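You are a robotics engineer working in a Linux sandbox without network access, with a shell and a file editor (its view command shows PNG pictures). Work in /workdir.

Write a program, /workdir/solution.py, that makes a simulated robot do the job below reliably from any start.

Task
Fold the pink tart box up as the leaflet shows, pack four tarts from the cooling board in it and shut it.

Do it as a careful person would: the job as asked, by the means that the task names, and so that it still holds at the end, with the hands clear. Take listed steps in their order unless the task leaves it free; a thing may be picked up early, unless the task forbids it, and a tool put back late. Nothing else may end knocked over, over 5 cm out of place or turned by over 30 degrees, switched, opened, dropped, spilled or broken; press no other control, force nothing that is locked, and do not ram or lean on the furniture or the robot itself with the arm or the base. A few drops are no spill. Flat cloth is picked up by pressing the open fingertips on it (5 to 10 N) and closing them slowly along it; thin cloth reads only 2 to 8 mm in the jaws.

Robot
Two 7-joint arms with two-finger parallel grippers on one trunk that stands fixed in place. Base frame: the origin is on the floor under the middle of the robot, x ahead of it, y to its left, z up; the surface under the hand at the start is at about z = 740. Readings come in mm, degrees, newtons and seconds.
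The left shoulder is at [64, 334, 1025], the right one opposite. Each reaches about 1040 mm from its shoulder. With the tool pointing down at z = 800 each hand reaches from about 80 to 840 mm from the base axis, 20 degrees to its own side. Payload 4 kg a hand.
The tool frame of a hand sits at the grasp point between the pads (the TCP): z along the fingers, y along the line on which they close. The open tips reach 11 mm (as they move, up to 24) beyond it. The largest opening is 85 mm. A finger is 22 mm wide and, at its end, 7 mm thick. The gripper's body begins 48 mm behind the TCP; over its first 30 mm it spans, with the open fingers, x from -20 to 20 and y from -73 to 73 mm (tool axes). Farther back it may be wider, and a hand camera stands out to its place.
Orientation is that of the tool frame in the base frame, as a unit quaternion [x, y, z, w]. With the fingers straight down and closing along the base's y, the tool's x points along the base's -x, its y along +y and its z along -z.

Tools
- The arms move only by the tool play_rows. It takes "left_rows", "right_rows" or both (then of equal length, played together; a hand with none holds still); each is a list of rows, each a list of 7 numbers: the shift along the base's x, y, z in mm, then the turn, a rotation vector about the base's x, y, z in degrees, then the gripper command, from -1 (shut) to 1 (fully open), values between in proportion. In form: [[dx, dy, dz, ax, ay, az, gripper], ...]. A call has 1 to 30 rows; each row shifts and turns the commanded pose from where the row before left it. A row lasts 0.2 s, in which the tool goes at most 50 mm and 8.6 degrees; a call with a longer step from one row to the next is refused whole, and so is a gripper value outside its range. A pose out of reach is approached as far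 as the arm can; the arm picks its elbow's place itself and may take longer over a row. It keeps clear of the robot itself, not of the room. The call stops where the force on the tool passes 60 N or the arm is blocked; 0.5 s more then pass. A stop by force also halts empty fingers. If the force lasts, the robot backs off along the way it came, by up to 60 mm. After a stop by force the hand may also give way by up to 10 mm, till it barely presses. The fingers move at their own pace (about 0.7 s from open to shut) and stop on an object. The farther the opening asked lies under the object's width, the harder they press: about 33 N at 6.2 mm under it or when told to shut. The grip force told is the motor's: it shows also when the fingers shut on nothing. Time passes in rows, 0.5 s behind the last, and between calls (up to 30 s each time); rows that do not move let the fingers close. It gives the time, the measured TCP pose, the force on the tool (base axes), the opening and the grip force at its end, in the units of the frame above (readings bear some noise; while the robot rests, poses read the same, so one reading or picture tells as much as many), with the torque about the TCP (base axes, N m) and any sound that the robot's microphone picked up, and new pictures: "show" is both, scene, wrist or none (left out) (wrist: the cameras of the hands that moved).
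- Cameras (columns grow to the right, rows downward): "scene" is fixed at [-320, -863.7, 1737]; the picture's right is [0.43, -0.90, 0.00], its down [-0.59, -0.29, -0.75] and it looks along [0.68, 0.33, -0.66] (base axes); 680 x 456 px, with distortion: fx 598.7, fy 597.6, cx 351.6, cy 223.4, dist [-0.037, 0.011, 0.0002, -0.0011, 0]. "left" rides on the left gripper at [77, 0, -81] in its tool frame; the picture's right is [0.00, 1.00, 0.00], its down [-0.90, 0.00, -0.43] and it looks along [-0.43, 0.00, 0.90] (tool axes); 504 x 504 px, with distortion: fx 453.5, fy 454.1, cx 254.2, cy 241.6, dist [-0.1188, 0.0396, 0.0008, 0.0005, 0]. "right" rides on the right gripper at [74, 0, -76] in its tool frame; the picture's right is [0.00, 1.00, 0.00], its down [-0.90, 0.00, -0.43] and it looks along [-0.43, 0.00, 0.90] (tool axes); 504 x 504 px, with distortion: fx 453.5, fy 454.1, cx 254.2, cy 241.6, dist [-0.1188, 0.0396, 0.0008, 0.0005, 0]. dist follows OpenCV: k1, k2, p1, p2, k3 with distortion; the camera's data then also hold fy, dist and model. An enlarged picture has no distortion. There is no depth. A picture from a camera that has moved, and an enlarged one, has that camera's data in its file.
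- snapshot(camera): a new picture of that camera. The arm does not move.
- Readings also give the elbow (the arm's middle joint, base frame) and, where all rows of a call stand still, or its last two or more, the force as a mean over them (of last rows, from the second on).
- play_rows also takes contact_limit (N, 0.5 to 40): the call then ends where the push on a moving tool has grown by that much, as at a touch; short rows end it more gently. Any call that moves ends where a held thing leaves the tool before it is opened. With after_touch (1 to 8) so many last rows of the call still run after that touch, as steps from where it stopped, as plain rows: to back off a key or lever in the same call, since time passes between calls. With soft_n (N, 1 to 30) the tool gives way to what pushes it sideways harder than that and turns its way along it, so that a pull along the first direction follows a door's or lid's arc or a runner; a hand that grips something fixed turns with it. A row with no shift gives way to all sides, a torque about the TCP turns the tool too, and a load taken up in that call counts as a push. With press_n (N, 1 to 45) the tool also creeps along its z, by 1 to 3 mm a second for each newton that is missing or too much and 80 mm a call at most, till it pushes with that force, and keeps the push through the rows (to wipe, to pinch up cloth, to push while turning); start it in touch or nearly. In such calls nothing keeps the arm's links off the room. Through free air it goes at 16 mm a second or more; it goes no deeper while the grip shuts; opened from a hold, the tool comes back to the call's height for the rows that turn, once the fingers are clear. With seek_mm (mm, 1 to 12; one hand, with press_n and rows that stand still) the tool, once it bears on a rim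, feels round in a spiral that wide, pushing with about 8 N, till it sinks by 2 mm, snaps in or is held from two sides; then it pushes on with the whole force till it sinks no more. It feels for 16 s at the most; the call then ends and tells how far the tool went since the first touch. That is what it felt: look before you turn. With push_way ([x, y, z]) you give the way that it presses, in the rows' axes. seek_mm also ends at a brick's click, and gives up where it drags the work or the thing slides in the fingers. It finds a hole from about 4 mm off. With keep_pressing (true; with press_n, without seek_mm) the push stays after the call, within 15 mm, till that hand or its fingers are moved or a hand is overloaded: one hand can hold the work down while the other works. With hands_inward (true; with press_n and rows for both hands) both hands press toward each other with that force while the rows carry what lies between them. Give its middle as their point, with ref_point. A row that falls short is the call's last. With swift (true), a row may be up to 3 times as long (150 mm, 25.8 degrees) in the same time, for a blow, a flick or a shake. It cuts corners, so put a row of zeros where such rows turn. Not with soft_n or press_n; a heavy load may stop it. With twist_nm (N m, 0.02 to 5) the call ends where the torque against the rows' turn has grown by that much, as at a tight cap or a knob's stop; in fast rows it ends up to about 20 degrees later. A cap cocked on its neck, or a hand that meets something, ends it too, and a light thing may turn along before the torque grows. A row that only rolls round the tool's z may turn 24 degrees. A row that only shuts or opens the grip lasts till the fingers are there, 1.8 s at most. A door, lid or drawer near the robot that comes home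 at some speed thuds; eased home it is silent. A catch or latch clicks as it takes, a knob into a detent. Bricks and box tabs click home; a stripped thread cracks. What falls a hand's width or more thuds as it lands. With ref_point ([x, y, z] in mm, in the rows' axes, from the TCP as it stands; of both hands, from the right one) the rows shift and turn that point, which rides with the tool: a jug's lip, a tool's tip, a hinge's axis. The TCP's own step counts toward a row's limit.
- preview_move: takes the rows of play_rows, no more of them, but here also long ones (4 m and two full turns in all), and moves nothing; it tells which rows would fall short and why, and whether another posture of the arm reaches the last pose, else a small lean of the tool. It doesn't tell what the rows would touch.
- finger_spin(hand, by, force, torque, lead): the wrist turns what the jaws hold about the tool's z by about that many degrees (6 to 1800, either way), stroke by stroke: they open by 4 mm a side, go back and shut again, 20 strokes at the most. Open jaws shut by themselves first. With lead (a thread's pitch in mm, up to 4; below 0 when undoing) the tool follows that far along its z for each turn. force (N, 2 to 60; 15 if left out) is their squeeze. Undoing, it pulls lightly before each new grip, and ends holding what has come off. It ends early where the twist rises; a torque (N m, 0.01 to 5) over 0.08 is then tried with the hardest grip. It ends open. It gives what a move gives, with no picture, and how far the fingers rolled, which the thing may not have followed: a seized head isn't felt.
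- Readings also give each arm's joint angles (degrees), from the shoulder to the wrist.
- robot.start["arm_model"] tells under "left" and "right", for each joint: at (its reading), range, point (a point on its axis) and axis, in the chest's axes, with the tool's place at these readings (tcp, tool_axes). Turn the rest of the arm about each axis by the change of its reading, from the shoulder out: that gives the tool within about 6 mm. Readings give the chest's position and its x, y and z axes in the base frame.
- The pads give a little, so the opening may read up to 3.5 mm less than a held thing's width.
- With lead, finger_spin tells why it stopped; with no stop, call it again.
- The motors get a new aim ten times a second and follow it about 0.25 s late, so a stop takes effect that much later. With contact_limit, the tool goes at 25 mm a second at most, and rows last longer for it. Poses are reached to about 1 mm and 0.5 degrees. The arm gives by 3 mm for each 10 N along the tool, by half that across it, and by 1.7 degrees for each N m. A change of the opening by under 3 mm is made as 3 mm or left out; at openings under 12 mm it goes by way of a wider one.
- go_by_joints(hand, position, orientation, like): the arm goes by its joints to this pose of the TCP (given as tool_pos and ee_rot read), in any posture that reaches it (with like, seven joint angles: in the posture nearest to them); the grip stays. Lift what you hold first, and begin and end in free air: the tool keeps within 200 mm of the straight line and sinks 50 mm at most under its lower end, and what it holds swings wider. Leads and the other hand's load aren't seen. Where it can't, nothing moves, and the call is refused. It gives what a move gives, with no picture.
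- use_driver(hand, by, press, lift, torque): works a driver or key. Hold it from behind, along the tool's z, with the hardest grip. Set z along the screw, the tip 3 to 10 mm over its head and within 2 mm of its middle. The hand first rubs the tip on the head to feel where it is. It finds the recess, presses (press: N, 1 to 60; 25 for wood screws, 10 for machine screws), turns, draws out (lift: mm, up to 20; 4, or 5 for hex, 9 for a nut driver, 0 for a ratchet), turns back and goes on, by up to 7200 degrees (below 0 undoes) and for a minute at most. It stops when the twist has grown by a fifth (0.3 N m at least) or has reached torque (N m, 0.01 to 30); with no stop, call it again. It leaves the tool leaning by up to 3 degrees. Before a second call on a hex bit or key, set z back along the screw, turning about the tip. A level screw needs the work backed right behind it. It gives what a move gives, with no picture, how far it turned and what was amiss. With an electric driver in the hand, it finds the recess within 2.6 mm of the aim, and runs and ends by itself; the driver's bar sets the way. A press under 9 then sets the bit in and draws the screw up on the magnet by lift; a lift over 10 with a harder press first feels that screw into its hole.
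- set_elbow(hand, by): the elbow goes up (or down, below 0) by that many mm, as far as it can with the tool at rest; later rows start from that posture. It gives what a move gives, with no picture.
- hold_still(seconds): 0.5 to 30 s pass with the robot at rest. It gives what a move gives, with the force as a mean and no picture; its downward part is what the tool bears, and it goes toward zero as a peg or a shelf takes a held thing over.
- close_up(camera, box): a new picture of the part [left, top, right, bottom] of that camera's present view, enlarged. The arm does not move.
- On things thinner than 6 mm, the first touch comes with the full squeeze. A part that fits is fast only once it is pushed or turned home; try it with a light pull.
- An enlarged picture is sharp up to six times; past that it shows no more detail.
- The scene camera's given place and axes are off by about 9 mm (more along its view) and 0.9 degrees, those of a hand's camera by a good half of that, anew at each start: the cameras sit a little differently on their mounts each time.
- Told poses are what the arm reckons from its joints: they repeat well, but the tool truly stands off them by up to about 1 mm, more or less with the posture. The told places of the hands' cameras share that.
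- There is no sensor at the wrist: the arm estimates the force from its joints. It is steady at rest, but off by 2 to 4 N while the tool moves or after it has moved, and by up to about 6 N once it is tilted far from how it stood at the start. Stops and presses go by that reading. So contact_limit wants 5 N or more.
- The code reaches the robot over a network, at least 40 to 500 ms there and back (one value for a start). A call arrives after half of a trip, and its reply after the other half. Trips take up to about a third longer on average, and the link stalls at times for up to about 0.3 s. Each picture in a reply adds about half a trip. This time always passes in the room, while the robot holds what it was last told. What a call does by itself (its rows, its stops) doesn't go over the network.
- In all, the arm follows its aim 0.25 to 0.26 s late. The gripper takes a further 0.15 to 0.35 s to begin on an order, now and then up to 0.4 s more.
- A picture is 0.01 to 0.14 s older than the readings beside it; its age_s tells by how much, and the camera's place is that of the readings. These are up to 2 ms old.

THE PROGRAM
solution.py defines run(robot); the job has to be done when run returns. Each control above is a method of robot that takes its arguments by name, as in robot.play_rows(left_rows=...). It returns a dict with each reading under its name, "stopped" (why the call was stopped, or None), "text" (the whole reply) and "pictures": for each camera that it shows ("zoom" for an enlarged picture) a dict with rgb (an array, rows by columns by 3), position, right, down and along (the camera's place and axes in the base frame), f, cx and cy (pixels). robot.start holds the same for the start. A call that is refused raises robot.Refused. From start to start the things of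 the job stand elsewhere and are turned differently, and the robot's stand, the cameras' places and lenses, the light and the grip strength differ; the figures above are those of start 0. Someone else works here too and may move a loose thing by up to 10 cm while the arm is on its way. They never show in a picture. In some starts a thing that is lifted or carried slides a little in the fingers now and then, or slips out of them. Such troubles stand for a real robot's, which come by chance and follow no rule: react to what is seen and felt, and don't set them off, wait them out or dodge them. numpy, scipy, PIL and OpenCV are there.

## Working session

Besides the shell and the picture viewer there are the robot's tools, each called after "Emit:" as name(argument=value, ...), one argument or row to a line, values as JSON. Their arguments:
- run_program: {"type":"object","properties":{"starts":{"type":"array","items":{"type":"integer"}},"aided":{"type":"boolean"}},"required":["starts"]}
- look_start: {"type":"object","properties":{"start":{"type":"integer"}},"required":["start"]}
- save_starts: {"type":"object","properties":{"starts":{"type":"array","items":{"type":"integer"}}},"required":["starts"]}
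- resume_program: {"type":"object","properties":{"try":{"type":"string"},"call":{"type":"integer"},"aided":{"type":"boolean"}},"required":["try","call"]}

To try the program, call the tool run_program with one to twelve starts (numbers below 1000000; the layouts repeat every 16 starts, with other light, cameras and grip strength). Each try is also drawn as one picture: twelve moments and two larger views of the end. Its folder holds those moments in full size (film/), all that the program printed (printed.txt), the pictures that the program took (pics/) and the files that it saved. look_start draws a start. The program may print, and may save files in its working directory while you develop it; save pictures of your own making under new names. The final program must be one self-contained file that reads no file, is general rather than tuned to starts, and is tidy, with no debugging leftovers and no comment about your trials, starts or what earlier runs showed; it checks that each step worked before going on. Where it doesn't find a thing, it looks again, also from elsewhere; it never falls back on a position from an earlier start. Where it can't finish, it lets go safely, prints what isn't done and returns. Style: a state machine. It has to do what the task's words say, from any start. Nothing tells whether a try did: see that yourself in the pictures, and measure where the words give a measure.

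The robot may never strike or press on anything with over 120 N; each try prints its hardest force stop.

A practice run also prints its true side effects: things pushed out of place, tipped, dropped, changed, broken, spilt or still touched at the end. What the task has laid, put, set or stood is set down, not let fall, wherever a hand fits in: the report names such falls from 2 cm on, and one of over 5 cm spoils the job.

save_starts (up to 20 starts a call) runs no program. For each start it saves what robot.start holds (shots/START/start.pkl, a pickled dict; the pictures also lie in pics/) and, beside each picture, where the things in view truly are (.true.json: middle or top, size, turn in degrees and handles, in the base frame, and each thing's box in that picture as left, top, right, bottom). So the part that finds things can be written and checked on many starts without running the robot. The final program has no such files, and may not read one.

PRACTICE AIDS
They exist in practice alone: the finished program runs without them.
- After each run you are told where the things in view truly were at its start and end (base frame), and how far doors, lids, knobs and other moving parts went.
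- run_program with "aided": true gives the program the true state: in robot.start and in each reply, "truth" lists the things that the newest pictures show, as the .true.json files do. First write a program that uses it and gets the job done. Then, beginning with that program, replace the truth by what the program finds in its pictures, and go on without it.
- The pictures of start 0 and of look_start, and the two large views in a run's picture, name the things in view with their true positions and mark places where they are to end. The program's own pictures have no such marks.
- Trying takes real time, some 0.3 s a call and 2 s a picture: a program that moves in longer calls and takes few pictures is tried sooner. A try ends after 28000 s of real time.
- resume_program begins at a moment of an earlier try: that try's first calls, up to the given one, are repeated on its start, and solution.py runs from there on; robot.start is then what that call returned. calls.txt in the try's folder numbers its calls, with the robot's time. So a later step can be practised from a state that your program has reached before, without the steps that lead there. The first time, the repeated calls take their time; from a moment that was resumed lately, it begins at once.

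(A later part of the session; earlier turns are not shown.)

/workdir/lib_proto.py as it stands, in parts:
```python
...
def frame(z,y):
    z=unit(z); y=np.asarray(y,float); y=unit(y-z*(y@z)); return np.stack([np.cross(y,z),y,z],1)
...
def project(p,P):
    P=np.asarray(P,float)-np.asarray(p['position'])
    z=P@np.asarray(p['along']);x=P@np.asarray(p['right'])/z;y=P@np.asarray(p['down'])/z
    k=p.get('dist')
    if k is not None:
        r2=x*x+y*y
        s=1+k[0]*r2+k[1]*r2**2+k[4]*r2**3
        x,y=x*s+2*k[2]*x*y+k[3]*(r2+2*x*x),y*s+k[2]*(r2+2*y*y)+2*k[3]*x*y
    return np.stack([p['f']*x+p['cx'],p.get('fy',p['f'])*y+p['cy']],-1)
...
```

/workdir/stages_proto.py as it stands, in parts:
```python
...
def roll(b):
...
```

View /workdir/v/s.png

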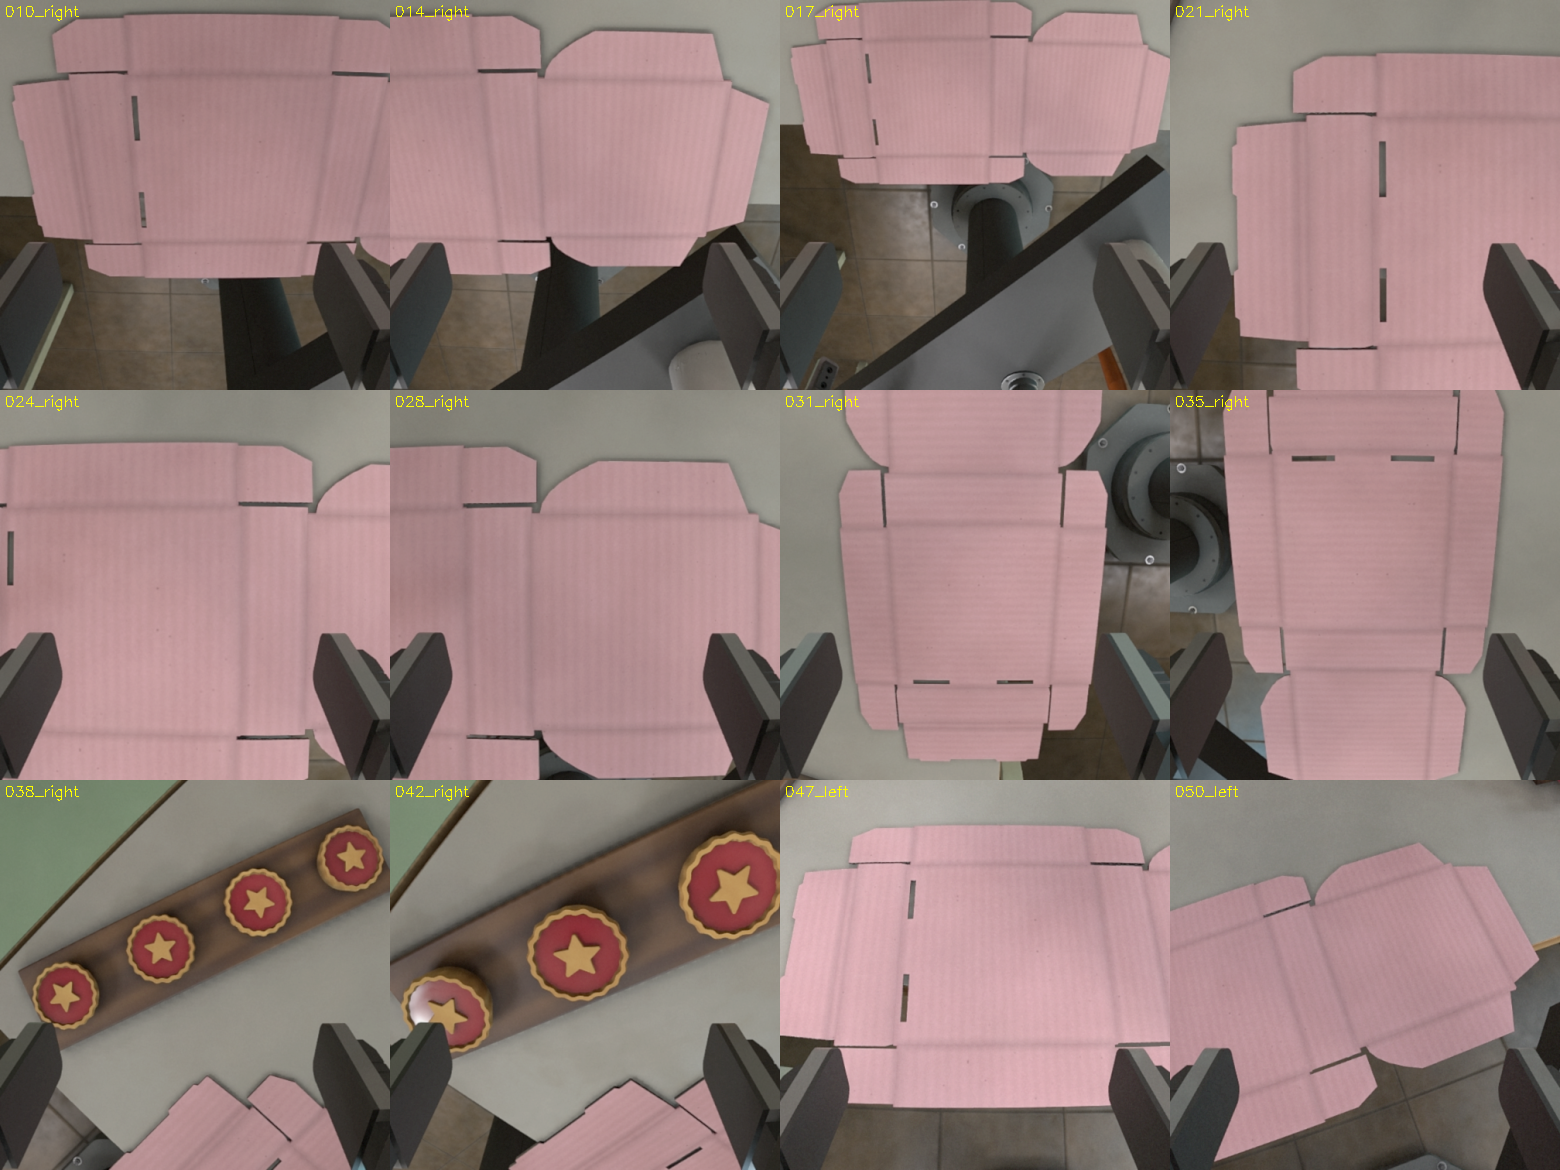

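```bash
mkdir -p /workdir/src && cd /workdir && cat > src/a_base.py <<'E'
"""Fold the pink tart box, pack four tarts in it and shut it.

The flat blank is pushed until its right side overhangs the table's edge. One hand then holds it
down while the other folds each panel past its place, since card springs back. A hinged model of
the blank, fitted to the hand cameras' pictures, gives its place and every fold angle, and each
state of the job checks its result with that model.

Box frame: origin on the table under the middle of the base, y toward the lid, x toward the robot,
z up. Lengths are in mm, angles in degrees and forces in N.
"""
from collections import namedtuple

import cv2
import numpy as np
from scipy.spatial.transform import Rotation


class Failure(Exception):
    """A step did not work; the state machine decides whether to try it again."""


# --------------------------------------------------------------------------------- geometry

def vec(*values):
    return np.array(values, float)


UP = vec(0, 0, 1)


def unit(v):
    return np.asarray(v, float) / np.linalg.norm(v)


def cos_sin(degrees):
    return np.cos(np.radians(degrees)), np.sin(np.radians(degrees))


def heading(degrees):
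    return vec(*cos_sin(degrees), 0)


def bearing(v):
    return np.degrees(np.arctan2(v[1], v[0]))


def wrap(degrees):
    return (degrees + 180) % 360 - 180


def turn(rotation_vector):
    return Rotation.from_rotvec(np.array(rotation_vector, float), degrees=True).as_matrix()


def turn_vector(matrix):
    return Rotation.from_matrix(matrix).as_rotvec(degrees=True)


class Frame:
    """A level frame, given by its origin and the heading of its x axis in the base frame."""

    def __init__(self, origin=(0, 0, 0), yaw=0):
        self.origin, self.yaw, self.axes = vec(*origin), yaw, turn(UP * yaw)

    def to_base(self, points):
        return np.asarray(points, float) @ self.axes.T + self.origin

    def from_base(self, points):
        return (np.asarray(points, float) - self.origin) @ self.axes


BASE = Frame()


# --------------------------------------------------------------------------------- the blank

CARD = 3.0
Panel = namedtuple('Panel', 'parent hinge out length outline')


def both_halves(half):
    return half + [(-x, y) for x, y in reversed(half)]


def lay_out_panels():
    """Each panel's parent, hinge point, direction away from the hinge, length and outline."""
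    def panel(parent, x, y, out, outline):
        hinge, out, outline = vec(x, y, CARD / 2), vec(*out, 0), np.array(outline, float)
        return Panel(parent, hinge, out, ((outline - hinge[:2]) @ out[:2]).max(), outline)

    def strip(parent, y, half):
        return panel(parent, 0, y, (0, np.sign(y)), both_halves(half))

    panels = {
        'base': panel(None, 0, 0, (0, 1), both_halves([(76.4, -81.5), (76.4, 81.5)])),
        'front wall': strip('base', -81.5, [(77, -81.5), (77, -124.6)]),
        'wall top': strip('front wall', -124.6, [(77, -124.6), (77, -130.8)]),
        'inner wall': strip('wall top', -130.8, [
            (73, -130.8), (73, -172), (57, -172), (56, -175), (26, -175), (25, -172)]),
        'back wall': strip('base', 81.5, [(77, 81.5), (77, 124.7)]),
        'lid': strip('back wall', 124.7, [(72, 124.7), (72, 277.7)]),
        'flap': strip('lid', 277.7, [(68, 277.7), (58, 312.7)]),
    }
    for side, sign in (('left', -1), ('right', 1)):
        def sided(parent, x, y, out, outline):
            return panel(parent, sign * x, y, (sign * out[0], out[1]),
                         [(sign * u, v) for u, v in outline])
        wall = side + ' side'
        panels[wall] = sided('base', 76.4, 0, (1, 0), [
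            (76.4, -78.2), (120.2, -78.2), (120.2, 78.2), (76.4, 78.2)])
        panels[side + ' back ear'] = sided(wall, 99, 78.2, (0, 1), [
            (79.5, 78.2), (118.5, 78.2), (118.5, 108.5), (108.5, 128.5), (79.5, 128.5)])
        panels[side + ' front ear'] = sided(wall, 99, -78.2, (0, -1), [
            (79.5, -78.2), (118.5, -78.2), (118.5, -116), (108.5, -136), (79.5, -136)])
        panels[side + ' wing'] = sided('lid', 72, 205, (1, 0), [
            (72, 131), (84, 135), (98, 149), (107, 170), (107, 257), (72, 271)])
    return panels


PANELS = lay_out_panels()
HINGES = [name for name in PANELS if name != 'base']
E
cat > src/b_sight.py <<'E'


class Card:
    """The blank as hinged slabs: pink on both faces and not pink on the cut edges."""

    CELL, CORNER, SHAPE = 0.25, vec(-130, -185), (2040, 1040)

    def __init__(self):
        self.labels = np.zeros(self.SHAPE, np.uint8)
        rows = []
        for index, panel in enumerate(PANELS.values()):
            cells = np.round((panel.outline - self.CORNER) / self.CELL - 0.5).astype(np.int32)
            cv2.fillPoly(self.labels, [cells], index + 1)
            for a, b in zip(panel.outline, np.roll(panel.outline, -1, 0)):
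                count = int(np.linalg.norm(b - a) / 4.5)
                rows += [(index, *(a + (b - a) * (k + 0.5) / count), z, *unit(b - a), 0)
                         for k in range(count) for z in (0, CARD)]
        rows = np.array(rows)
        self.owner, self.points, self.tangents = rows[:, 0].astype(int), rows[:, 1:4], rows[:, 4:]

    @staticmethod
    def placements(state):
        """Turn and shift that take each panel from the flat blank to its place."""
        placed = {}
        for name, panel in PANELS.items():
            if panel.parent is None:
                placed[name] = turn(UP * state['yaw']), vec(state['x'], state['y'], state['z'])
            else:
                axes, shift = placed[panel.parent]
                fold = turn(vec(panel.out[1], -panel.out[0], 0) * state[name])
                placed[name] = axes @ fold, shift + axes @ (panel.hinge - fold @ panel.hinge)
        return tuple(np.array(part) for part in zip(*placed.values()))

    def edge_points(self, placements, chosen):
        axes, shifts = (part[self.owner[chosen]] for part in placements)
        return (np.einsum('nij,nj->ni', axes, self.points[chosen]) + shifts,
                np.einsum('nij,nj->ni', axes, self.tangents[chosen]))

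    def label_at(self, points):
        cells = np.clip((points[:, :2] - self.CORNER) / self.CELL, 0, vec(*self.SHAPE[::-1]) - 1)
        return self.labels[cells[:, 1].astype(int), cells[:, 0].astype(int)]

    def cast(self, placements, eye, targets):
        """Whether each ray from the eye meets pink first, and how far off it meets card."""
        rays = targets - eye
        rays /= np.linalg.norm(rays, axis=1, keepdims=True)
        pink, depth = np.zeros(len(rays), bool), np.full(len(rays), np.inf)
        for label, (axes, shift) in enumerate(zip(*placements), 1):
            start, way = (eye - shift) @ axes, rays @ axes
            near = CARD if start[2] > CARD / 2 else 0.0
            entered = None
            for z in np.linspace(near, CARD - near, 4):
                along = (z - start[2]) / np.where(np.abs(way[:, 2]) < 1e-6, 1e-6, way[:, 2])
                found = self.label_at(start + way * along[:, None])
                entered = found > 0 if entered is None else entered
                hit = (found == label) & (along > 0) & (along < depth)
                pink[hit], depth[hit] = entered[hit], along[hit]
        return pink, depth

    def contours(self, placements, view, chosen):
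        """Those of the chosen edge points that part pink from the rest in a view: their indices,
        their pixels and the picture directions that point out of the pink."""
        points, tangents = self.edge_points(placements, chosen)
        sight = points - view.eye
        across = np.cross(tangents, sight)
        across *= 0.8 / (np.linalg.norm(across, axis=1, keepdims=True) + 1e-9)
        pink, depth = (part.reshape(2, -1) for part in self.cast(
            placements, view.eye, np.vstack([points - across, points + across])))
        pixels = view.project(points)
        keep = ((pink[0] != pink[1]) & (view.sample(view.clear, pixels) > 0.99)
                & (depth.min(0) > np.linalg.norm(sight, axis=1) - 8))
        ahead = view.project(points + tangents) - pixels
        normals = ahead[:, ::-1] * (1, -1) / (np.linalg.norm(ahead, axis=1, keepdims=True) + 1e-9)
        side = ((view.project(points + across) - pixels) * normals).sum(1)
        normals *= (np.sign(side) * np.where(pink[0], 1, -1))[:, None]
        return chosen[keep], pixels[keep], normals[keep]


# --------------------------------------------------------------------------------- seeing

class View:
    """One picture, its camera and how pink each pixel is."""

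    def __init__(self, camera, picture, hidden=()):
        self.camera, self.picture = camera, picture
        self.told_axes = np.array([picture[key] for key in ('right', 'down', 'along')], float).T
        self.eye, self.axes = vec(*picture['position']), self.told_axes
        self.rgb = cv2.GaussianBlur(np.asarray(picture['rgb'], np.float32), (0, 0), 0.7)
        red, green, blue = cv2.split(self.rgb)
        total = red + green + blue + 30
        tint = (red + blue - 2 * green) / total
        counts, steps = np.histogram(tint[total > 150], 24, (-0.06, 0.045))
        neutral = float(steps[np.convolve(counts, (1, 2, 1), 'same').argmax()] + 0.002)
        self.pinkness = (tint - neutral) * total
        self.pink = np.clip((tint - neutral - 0.02) / 0.05, 0, 1)
        self.clear = np.zeros(total.shape, np.float32)
        self.clear[4:-4, 4:-4] = 1
        for corners in hidden:
            hull = cv2.convexHull(np.round(self.project(corners, 9)).astype(np.int32))
            cv2.fillConvexPoly(self.clear, hull, 0)

    def mount(self, state):
        """Take in the camera's offsets from its told place."""
        offsets = [state.get((self.camera, k), 0) for k in range(6)]
        self.eye = self.picture['position'] + self.told_axes @ offsets[:3]
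        self.axes = self.told_axes @ turn(offsets[3:])

    def project(self, points, widest=1.0):
        local = (points - self.eye) @ self.axes
        flat = local[..., :2] / np.maximum(local[..., 2:], 1e-3)
        x, y = flat[..., 0], flat[..., 1]
        k1, k2, p1, p2, k3 = self.picture.get('dist', np.zeros(5))
        r2 = np.minimum(x * x + y * y, 1.0)
        scale = 1 + r2 * (k1 + r2 * (k2 + r2 * k3))
        u = x * scale + 2 * p1 * x * y + p2 * (r2 + 2 * x * x)
        v = y * scale + 2 * p2 * x * y + p1 * (r2 + 2 * y * y)
        pixels = np.stack([self.picture['f'] * u + self.picture['cx'],
                           self.picture.get('fy', self.picture['f']) * v + self.picture['cy']], -1)
        return np.where((x * x + y * y < widest)[..., None], pixels, -999)

    @staticmethod
    def sample(image, pixels):
        """The image's values at these pixels, zero outside it."""
        if pixels.size == 0:
            return np.zeros(pixels.shape[:-1] + image.shape[2:])
        grid = pixels.astype(np.float32)
        values = cv2.remap(image, grid if grid.ndim == 3 else grid[None], None, cv2.INTER_LINEAR)
        return values if grid.ndim == 3 else values[0]


def level_grid(frame, xs, ys, z=0.0):
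    """Base frame points of a level grid; its rows run along the frame's x."""
    x, y = np.meshgrid(xs, ys)
    return frame.to_base(np.stack([x, y, np.full(x.shape, float(z))], -1))


class Sight:
    """What is known of the box's place, its fold angles and the cameras' mounts."""

    def __init__(self, table_height):
        self.card = Card()
        self.state = {'x': 0.0, 'y': 0.0, 'z': table_height, 'yaw': 0.0,
                      **{name: 0.0 for name in HINGES}}

    @property
    def box(self):
        return Frame([self.state[key] for key in 'xyz'], self.state['yaw'])

    def measure(self, view, reach):
        """Pair the model's contours with the steps in pinkness up to reach pixels away."""
        view.mount(self.state)
        chosen, pixels, normals = self.card.contours(
            Card.placements(self.state), view, np.arange(len(self.card.owner)))
        offsets = np.arange(-reach - 1.5, reach + 1.6, 0.5)
        line = pixels[:, None] + normals[:, None] * offsets[:, None]
        amount, share = view.sample(view.pinkness, line), view.sample(view.pink, line)
        drop, offsets = amount[:, :-4] - amount[:, 4:], offsets[2:-2]
        merit = ((share[:, :-4] - share[:, 4:] + drop / 60)
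                 * np.exp(-0.5 * (offsets / (0.8 * reach)) ** 2))
        best = offsets[merit.argmax(1)][:, None]
        weights = np.maximum(drop, 0) ** 2 * (np.abs(offsets - best) <= 1.5) + 1e-9
        shift = (weights * offsets).sum(1) / weights.sum(1)
        found = merit.max(1, initial=0) > 0.3
        return chosen[found], (pixels + normals * shift[:, None])[found], normals[found], len(found)

    def misfit(self, state, views, pairs):
        placements, parts = Card.placements(state), []
        for view, (chosen, pixels, normals, _) in zip(views, pairs):
            view.mount(state)
            points = self.card.edge_points(placements, chosen)[0]
            parts.append(((view.project(points) - pixels) * normals).sum(1))
        return np.concatenate(parts)

    def fit(self, views, spreads, reaches=(10, 6, 3, 2)):
        """Adjust the named parts of the state, each held to its present value by its spread.
        Returns for each view the share of the model's contour that is found in place."""
        names = list(spreads)
        prior = np.array([self.state.setdefault(name, 0.0) for name in names])
        stiffness = np.array([spreads[name] for name in names], float) ** -2
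        for reach in reaches:
            pairs = [self.measure(view, reach) for view in views]
            errors = self.misfit(self.state, views, pairs)
            slopes = np.stack([
                self.misfit({**self.state, name: self.state[name] + 0.01}, views, pairs) - errors
                for name in names], 1) / 0.01
            now, step = np.array([self.state[name] for name in names]), np.zeros(len(names))
            for _ in range(6):
                weighted = slopes.T * 0.2 / (1 + ((errors + slopes @ step) * 4 / reach) ** 2)
                step = np.linalg.solve(weighted @ slopes + np.diag(stiffness),
                                       stiffness * (prior - now) - weighted @ errors)
            self.state.update(zip(names, now + step))
        return [float((np.abs(self.misfit(self.state, [view], [pair])) < 1.5).sum()
                      / max(pair[3], 40)) for view, pair in zip(views, pairs)]
E
cat > dv.py <<'E'
import glob,pickle,sys,json
src=''.join(open(f).read() for f in sorted(glob.glob('/workdir/src/[a-z]_*.py')))
open('/workdir/core.py','w').write(src)
from core import *
np.set_printoptions(precision=2,suppress=True,linewidth=180)
def overlay(sight,view,scale=2):
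    view.mount(sight.state)
    im=cv2.resize(np.asarray(view.picture['rgb'])[...,::-1],None,fx=scale,fy=scale,interpolation=cv2.INTER_CUBIC).copy()
    im[cv2.resize(view.clear,None,fx=scale,fy=scale)<0.5]//=2
    c,px,n=sight.card.contours(Card.placements(sight.state),view,np.arange(len(sight.card.owner)))
    for p in px: cv2.circle(im,tuple(np.round(((p+0.5)*scale-0.5)*8).astype(int)),10,(0,255,0),-1,cv2.LINE_AA,3)
    return im
def tile(ims,n,f='/workdir/v/s.png'):
    h=max(i.shape[0] for i in ims);w=max(i.shape[1] for i in ims)
    out=np.zeros((h*((len(ims)+n-1)//n),w*n,3),np.uint8)
    for k,i in enumerate(ims): out[k//n*h:k//n*h+i.shape[0],k%n*w:k%n*w+i.shape[1]]=i
    cv2.imwrite(f,out)
E
cat > t2.py <<'E'
from dv import *
import time
D=pickle.load(open('runs/044_start4/views.pkl','rb'))
print({k:(np.asarray(v).tolist()) for k,v in D[0][1].items() if k!='rgb'})
views=[View(h,p) for h,p,_,_ in D]
views=views[:8]+views[10:]
s=Sight(740.);s.state.update(x=467.,y=-288.,yaw=136.)
sp={'x':10,'y':10,'yaw':3,**{(c,k):(5 if k<3 else 0.6) for c in('left','right') for k in range(6)}}
t=time.time()
print(np.array(s.fit(views,sp,(16,10,6,3,2,2))),time.time()-t)
print({k:round(float(v),2) for k,v in s.state.items() if k in sp})
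print(np.array(s.fit(views,{**sp,'z':5},(3,2,2))));print({k:round(float(v),2) for k,v in s.state.items() if k in sp or k=='z'})
s.state['z']=740;s.fit(views,sp,(3,2,2))
pickle.dump(s.state,open('v/state44.pkl','wb'))
# mosaic
xs=np.arange(-130,130,0.25)+.125;ys=np.arange(-185,325,0.25)+.125
G=level_grid(s.box,xs,ys,3);acc=np.zeros(G.shape);ws=np.zeros(G.shape[:2])
for v in views[3:8]+views[:2]:
    v.mount(s.state);px=v.project(G);w=v.sample(v.clear,px)/np.linalg.norm(G-v.eye,axis=-1)**8*~((px[...,1]>300)&(np.abs(px[...,0]-252)>130))
    acc+=v.sample(np.asarray(v.picture['rgb'],np.float32),px)*w[...,None];ws+=w
im=(acc/(ws[...,None]+1e-40)).astype(np.uint8)[...,::-1].copy()
for p in PANELS.values():
    cv2.polylines(im,[np.round(((p.outline-(-130,-185))*4-.5)*8).astype(np.int32)],True,(0,255,0),1,cv2.LINE_AA,3)
cv2.imwrite('v/s.png',im.transpose(1,0,2))
E
python3 t2.py
```

```text
{'position': [572.3, -348.1, 1020.6], 'right': [-0.6979, -0.7162, 0.0017], 'down': [-0.6454, 0.63, 0.432], 'along': [-0.3105, 0.3005, -0.9018], 'f': 453.5, 'cx': 254.2, 'cy': 241.6, 'fy': 454.1, 'dist': [-0.1188, 0.0396, 0.0008, 0.0005, 0.0], 'model': 'radial', 'age_s': 0.043}
[0.71 0.89 0.77 0.63 0.85 0.83 0.81 0.8  0.79 0.93] 2.3841934204101562
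{'x': 466.47, 'y': -287.57, 'yaw': 136.22, ('left', 0): 0.11, ('left', 1): -0.52, ('left', 2): 7.11, ('left', 3): 0.18, ('left', 4): -0.18, ('left', 5): -0.16, ('right', 0): 2.88, ('right', 1): 4.57, ('right', 2): 3.35, ('right', 3): 0.18, ('right', 4): 0.13, ('right', 5): -0.21}
[0.68 0.9  0.76 0.61 0.84 0.83 0.8  0.79 0.8  0.93]
{'x': 466.42, 'y': -287.58, 'z': 738.92, 'yaw': 136.25, ('left', 0): 0.33, ('left', 1): 0.51, ('left', 2): 8.38, ('left', 3): 0.3, ('left', 4): -0.21, ('left', 5): -0.18, ('right', 0): 2.96, ('right', 1): 4.78, ('right', 2): 4.17, ('right', 3): 0.27, ('right', 4): 0.11, ('right', 5): -0.23}
```

View /workdir/v/s.png

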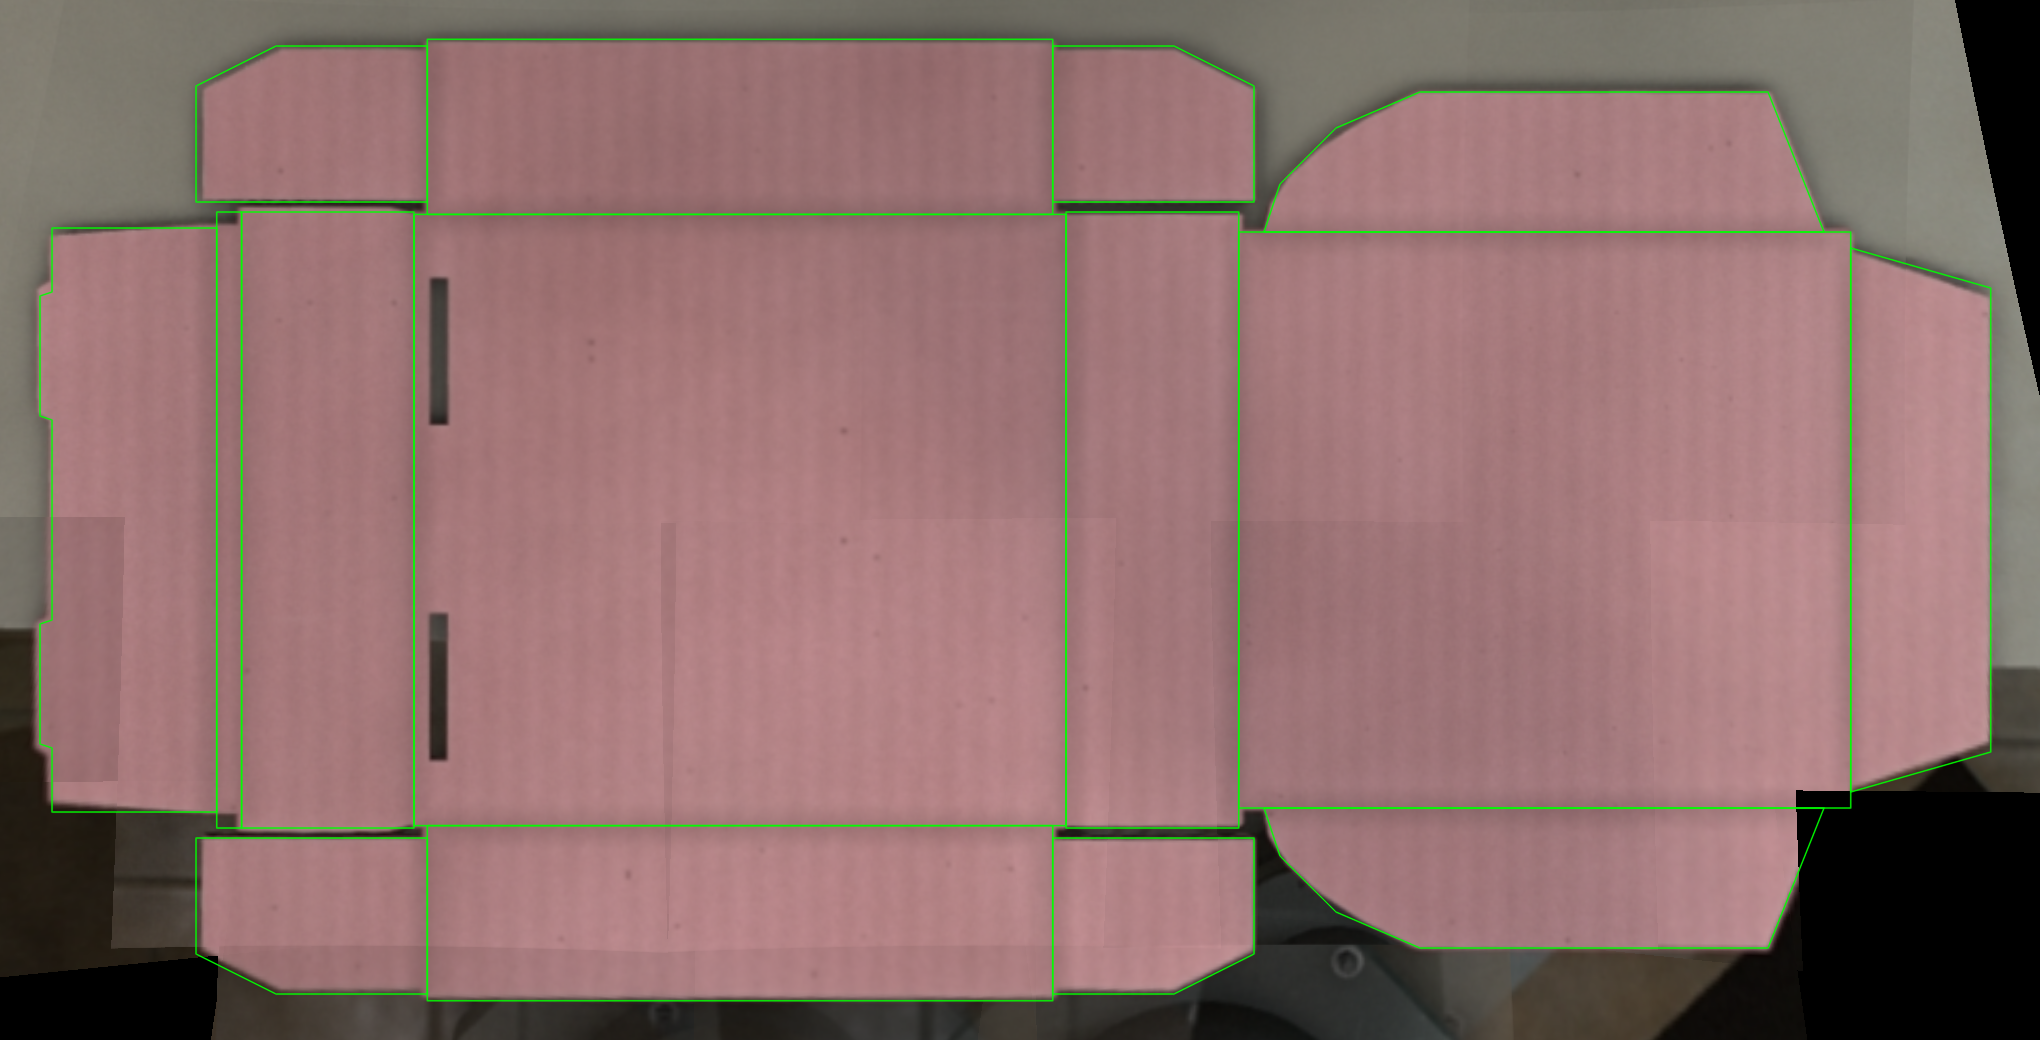

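```bash
cd /workdir && python3 - <<'E'
import re
s=open('src/a_base.py').read()
s=s.replace("[(77, -81.5), (77, -124.6)]","[(76.6, -81.5), (77.8, -88), (77.8, -124.6)]")
s=s.replace("[(77, -124.6), (77, -130.8)]","[(73.7, -124.6), (73.7, -130.8)]")
s=s.replace("(73, -130.8), (73, -172), (57, -172), (56, -175), (26, -175), (25, -172)","(73.4, -130.8), (71, -172), (59, -172), (57.5, -175.3), (26.5, -175.3), (25, -172)")
s=s.replace("[(77, 81.5), (77, 124.7)]","[(76.4, 81.5), (76.4, 124.7)]")
s=s.replace("[(68, 277.7), (58, 312.7)]","[(67.5, 277.7), (55.8, 312.6)]")
s=s.replace("(118.5, -116), (108.5, -136), (79.5, -136)","(118.5, -115), (108.8, -134.5), (79.5, -134.5)")
s=s.replace("(72, 131), (84, 135), (98, 149), (107, 170), (107, 257), (72, 271)","(72, 131.5), (80, 133.5), (89, 140.5), (98, 151), (107, 170), (107, 257), (72, 270.5)")
open('src/a_base.py','w').write(s)
E
cat > t3.py <<'E'
from dv import *
D=pickle.load(open('runs/044_start4/views.pkl','rb'))
views=[View(h,p) for h,p,_,_ in D]
views=views[:8]+views[10:]
s=Sight(740.);s.state=pickle.load(open('v/state44.pkl','rb'))
sp={'x':10,'y':10,'yaw':3,**{(c,k):(5 if k<3 else 0.6) for c in('left','right') for k in range(6)}}
print(np.array(s.fit(views,sp,(6,3,2,2))));print({k:round(float(v),2) for k,v in s.state.items() if k in sp})
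pickle.dump(s.state,open('v/state44.pkl','wb'))
print(np.array(s.fit(views,{**sp,'z':5},(3,2,2))),s.state['z']);s.state=pickle.load(open('v/state44.pkl','rb'))
rows={}
for v in views:
    pair=s.measure(v,5);e=s.misfit(s.state,[v],[pair]);c=pair[0]
    P=s.card.edge_points(Card.placements(s.state),c)[0];mm=-e*np.linalg.norm(P-v.eye,axis=1)/453
    for i,d in zip(c,mm):
        p=s.card.points[i];name=list(PANELS)[s.card.owner[i]].replace('left ','').replace('right ','')
        rows.setdefault(name,[]).append((abs(p[0]),p[1],p[2],d))
for name,r in rows.items():
    r=np.array(r);o=PANELS[name if name in PANELS else 'right '+name].outline
    for a,b in zip(o,np.roll(o,-1,0)):
        if a[0]<0 and b[0]<0: continue
        t=(r[:,:2]-a)@unit(b-a)/np.linalg.norm(b-a);dist=np.abs((r[:,:2]-a)@(unit(b-a)[::-1]*(1,-1)))
        k=(dist<0.05)&(t>0)&(t<1)&(r[:,2]>1)
        if k.sum()>4:
            print(name,a,b,k.sum(),'out by: first %.2f second %.2f sd %.2f'%(np.median(r[k&(t<=.5),3]) if (k&(t<=.5)).any() else 9,np.median(r[k&(t>.5),3]) if (k&(t>.5)).any() else 9,r[k,3].std()))
E
python3 t3.py
```

```text
[0.81 0.9  0.78 0.87 0.8  0.81 0.86 0.89 0.84 0.93]
{'x': 466.69, 'y': -287.36, 'yaw': 136.19, ('left', 0): 1.04, ('left', 1): 0.84, ('left', 2): 8.02, ('left', 3): 0.43, ('left', 4): -0.34, ('left', 5): -0.21, ('right', 0): 3.2, ('right', 1): 4.75, ('right', 2): 3.82, ('right', 3): 0.2, ('right', 4): 0.08, ('right', 5): -0.23}
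[0.81 0.91 0.78 0.87 0.84 0.8  0.86 0.88 0.84 0.93] 739.717039276169
front wall [ 76.6 -81.5] [ 77.8 -88. ] 9 out by: first -0.08 second 9.00 sd 0.29
front wall [ 77.8 -88. ] [  77.8 -124.6] 50 out by: first -0.05 second 0.07 sd 0.28
front wall [  77.8 -124.6] [ -77.8 -124.6] 12 out by: first 1.59 second 9.00 sd 0.48
wall top [  73.7 -124.6] [  73.7 -130.8] 12 out by: first 0.47 second 9.00 sd 0.36
inner wall [  73.4 -130.8] [  71. -172.] 88 out by: first 0.76 second 0.48 sd 0.35
inner wall [  71. -172.] [  59. -172.] 18 out by: first 0.90 second 0.91 sd 0.55
inner wall [  57.5 -175.3] [  26.5 -175.3] 54 out by: first 0.52 second 0.46 sd 0.57
inner wall [  25. -172.] [ -25. -172.] 55 out by: first 0.49 second 9.00 sd 0.39
back wall [76.4 81.5] [ 76.4 124.7] 154 out by: first 0.22 second 0.22 sd 0.36
back wall [ 76.4 124.7] [-76.4 124.7] 16 out by: first 1.22 second 9.00 sd 0.42
lid [ 72.  124.7] [ 72.  277.7] 29 out by: first 1.14 second 1.73 sd 0.57
lid [ 72.  277.7] [-72.  277.7] 7 out by: first 0.64 second 9.00 sd 0.23
side [120.2 -78.2] [120.2  78.2] 442 out by: first -0.26 second -0.19 sd 0.37
back ear [118.5  78.2] [118.5 108.5] 82 out by: first -0.45 second -0.43 sd 0.31
back ear [118.5 108.5] [108.5 128.5] 55 out by: first -0.25 second -0.32 sd 0.40
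back ear [108.5 128.5] [ 79.5 128.5] 92 out by: first 0.56 second 0.52 sd 0.34
back ear [ 79.5 128.5] [79.5 78.2] 180 out by: first -0.01 second -0.09 sd 0.32
front ear [118.5 -78.2] [ 118.5 -115. ] 88 out by: first -0.45 second -0.42 sd 0.27
front ear [ 118.5 -115. ] [ 108.8 -134.5] 38 out by: first -0.64 second -0.62 sd 0.43
front ear [ 108.8 -134.5] [  79.5 -134.5] 54 out by: first 0.12 second 0.09 sd 0.52
front ear [  79.5 -134.5] [ 79.5 -78.2] 80 out by: first -0.14 second -0.39 sd 0.48
wing [ 72.  131.5] [ 80.  133.5] 16 out by: first 1.27 second 9.00 sd 0.36
wing [ 80.  133.5] [ 89.  140.5] 32 out by: first 1.15 second 1.10 sd 0.35
wing [ 89.  140.5] [ 98. 151.] 48 out by: first 0.62 second -0.03 sd 0.47
wing [ 98. 151.] [107. 170.] 57 out by: first 0.27 second 0.65 sd 0.50
wing [107. 170.] [107. 257.] 189 out by: first 0.41 second 0.49 sd 0.32
wing [107. 257.] [ 72.  270.5] 66 out by: first 0.99 second 0.99 sd 0.41
flap [ 67.5 277.7] [ 55.8 312.6] 49 out by: first 0.25 second 0.17 sd 0.24
flap [ 55.8 312.6] [-55.8 312.6] 64 out by: first 0.07 second 9.00 sd 0.25
```

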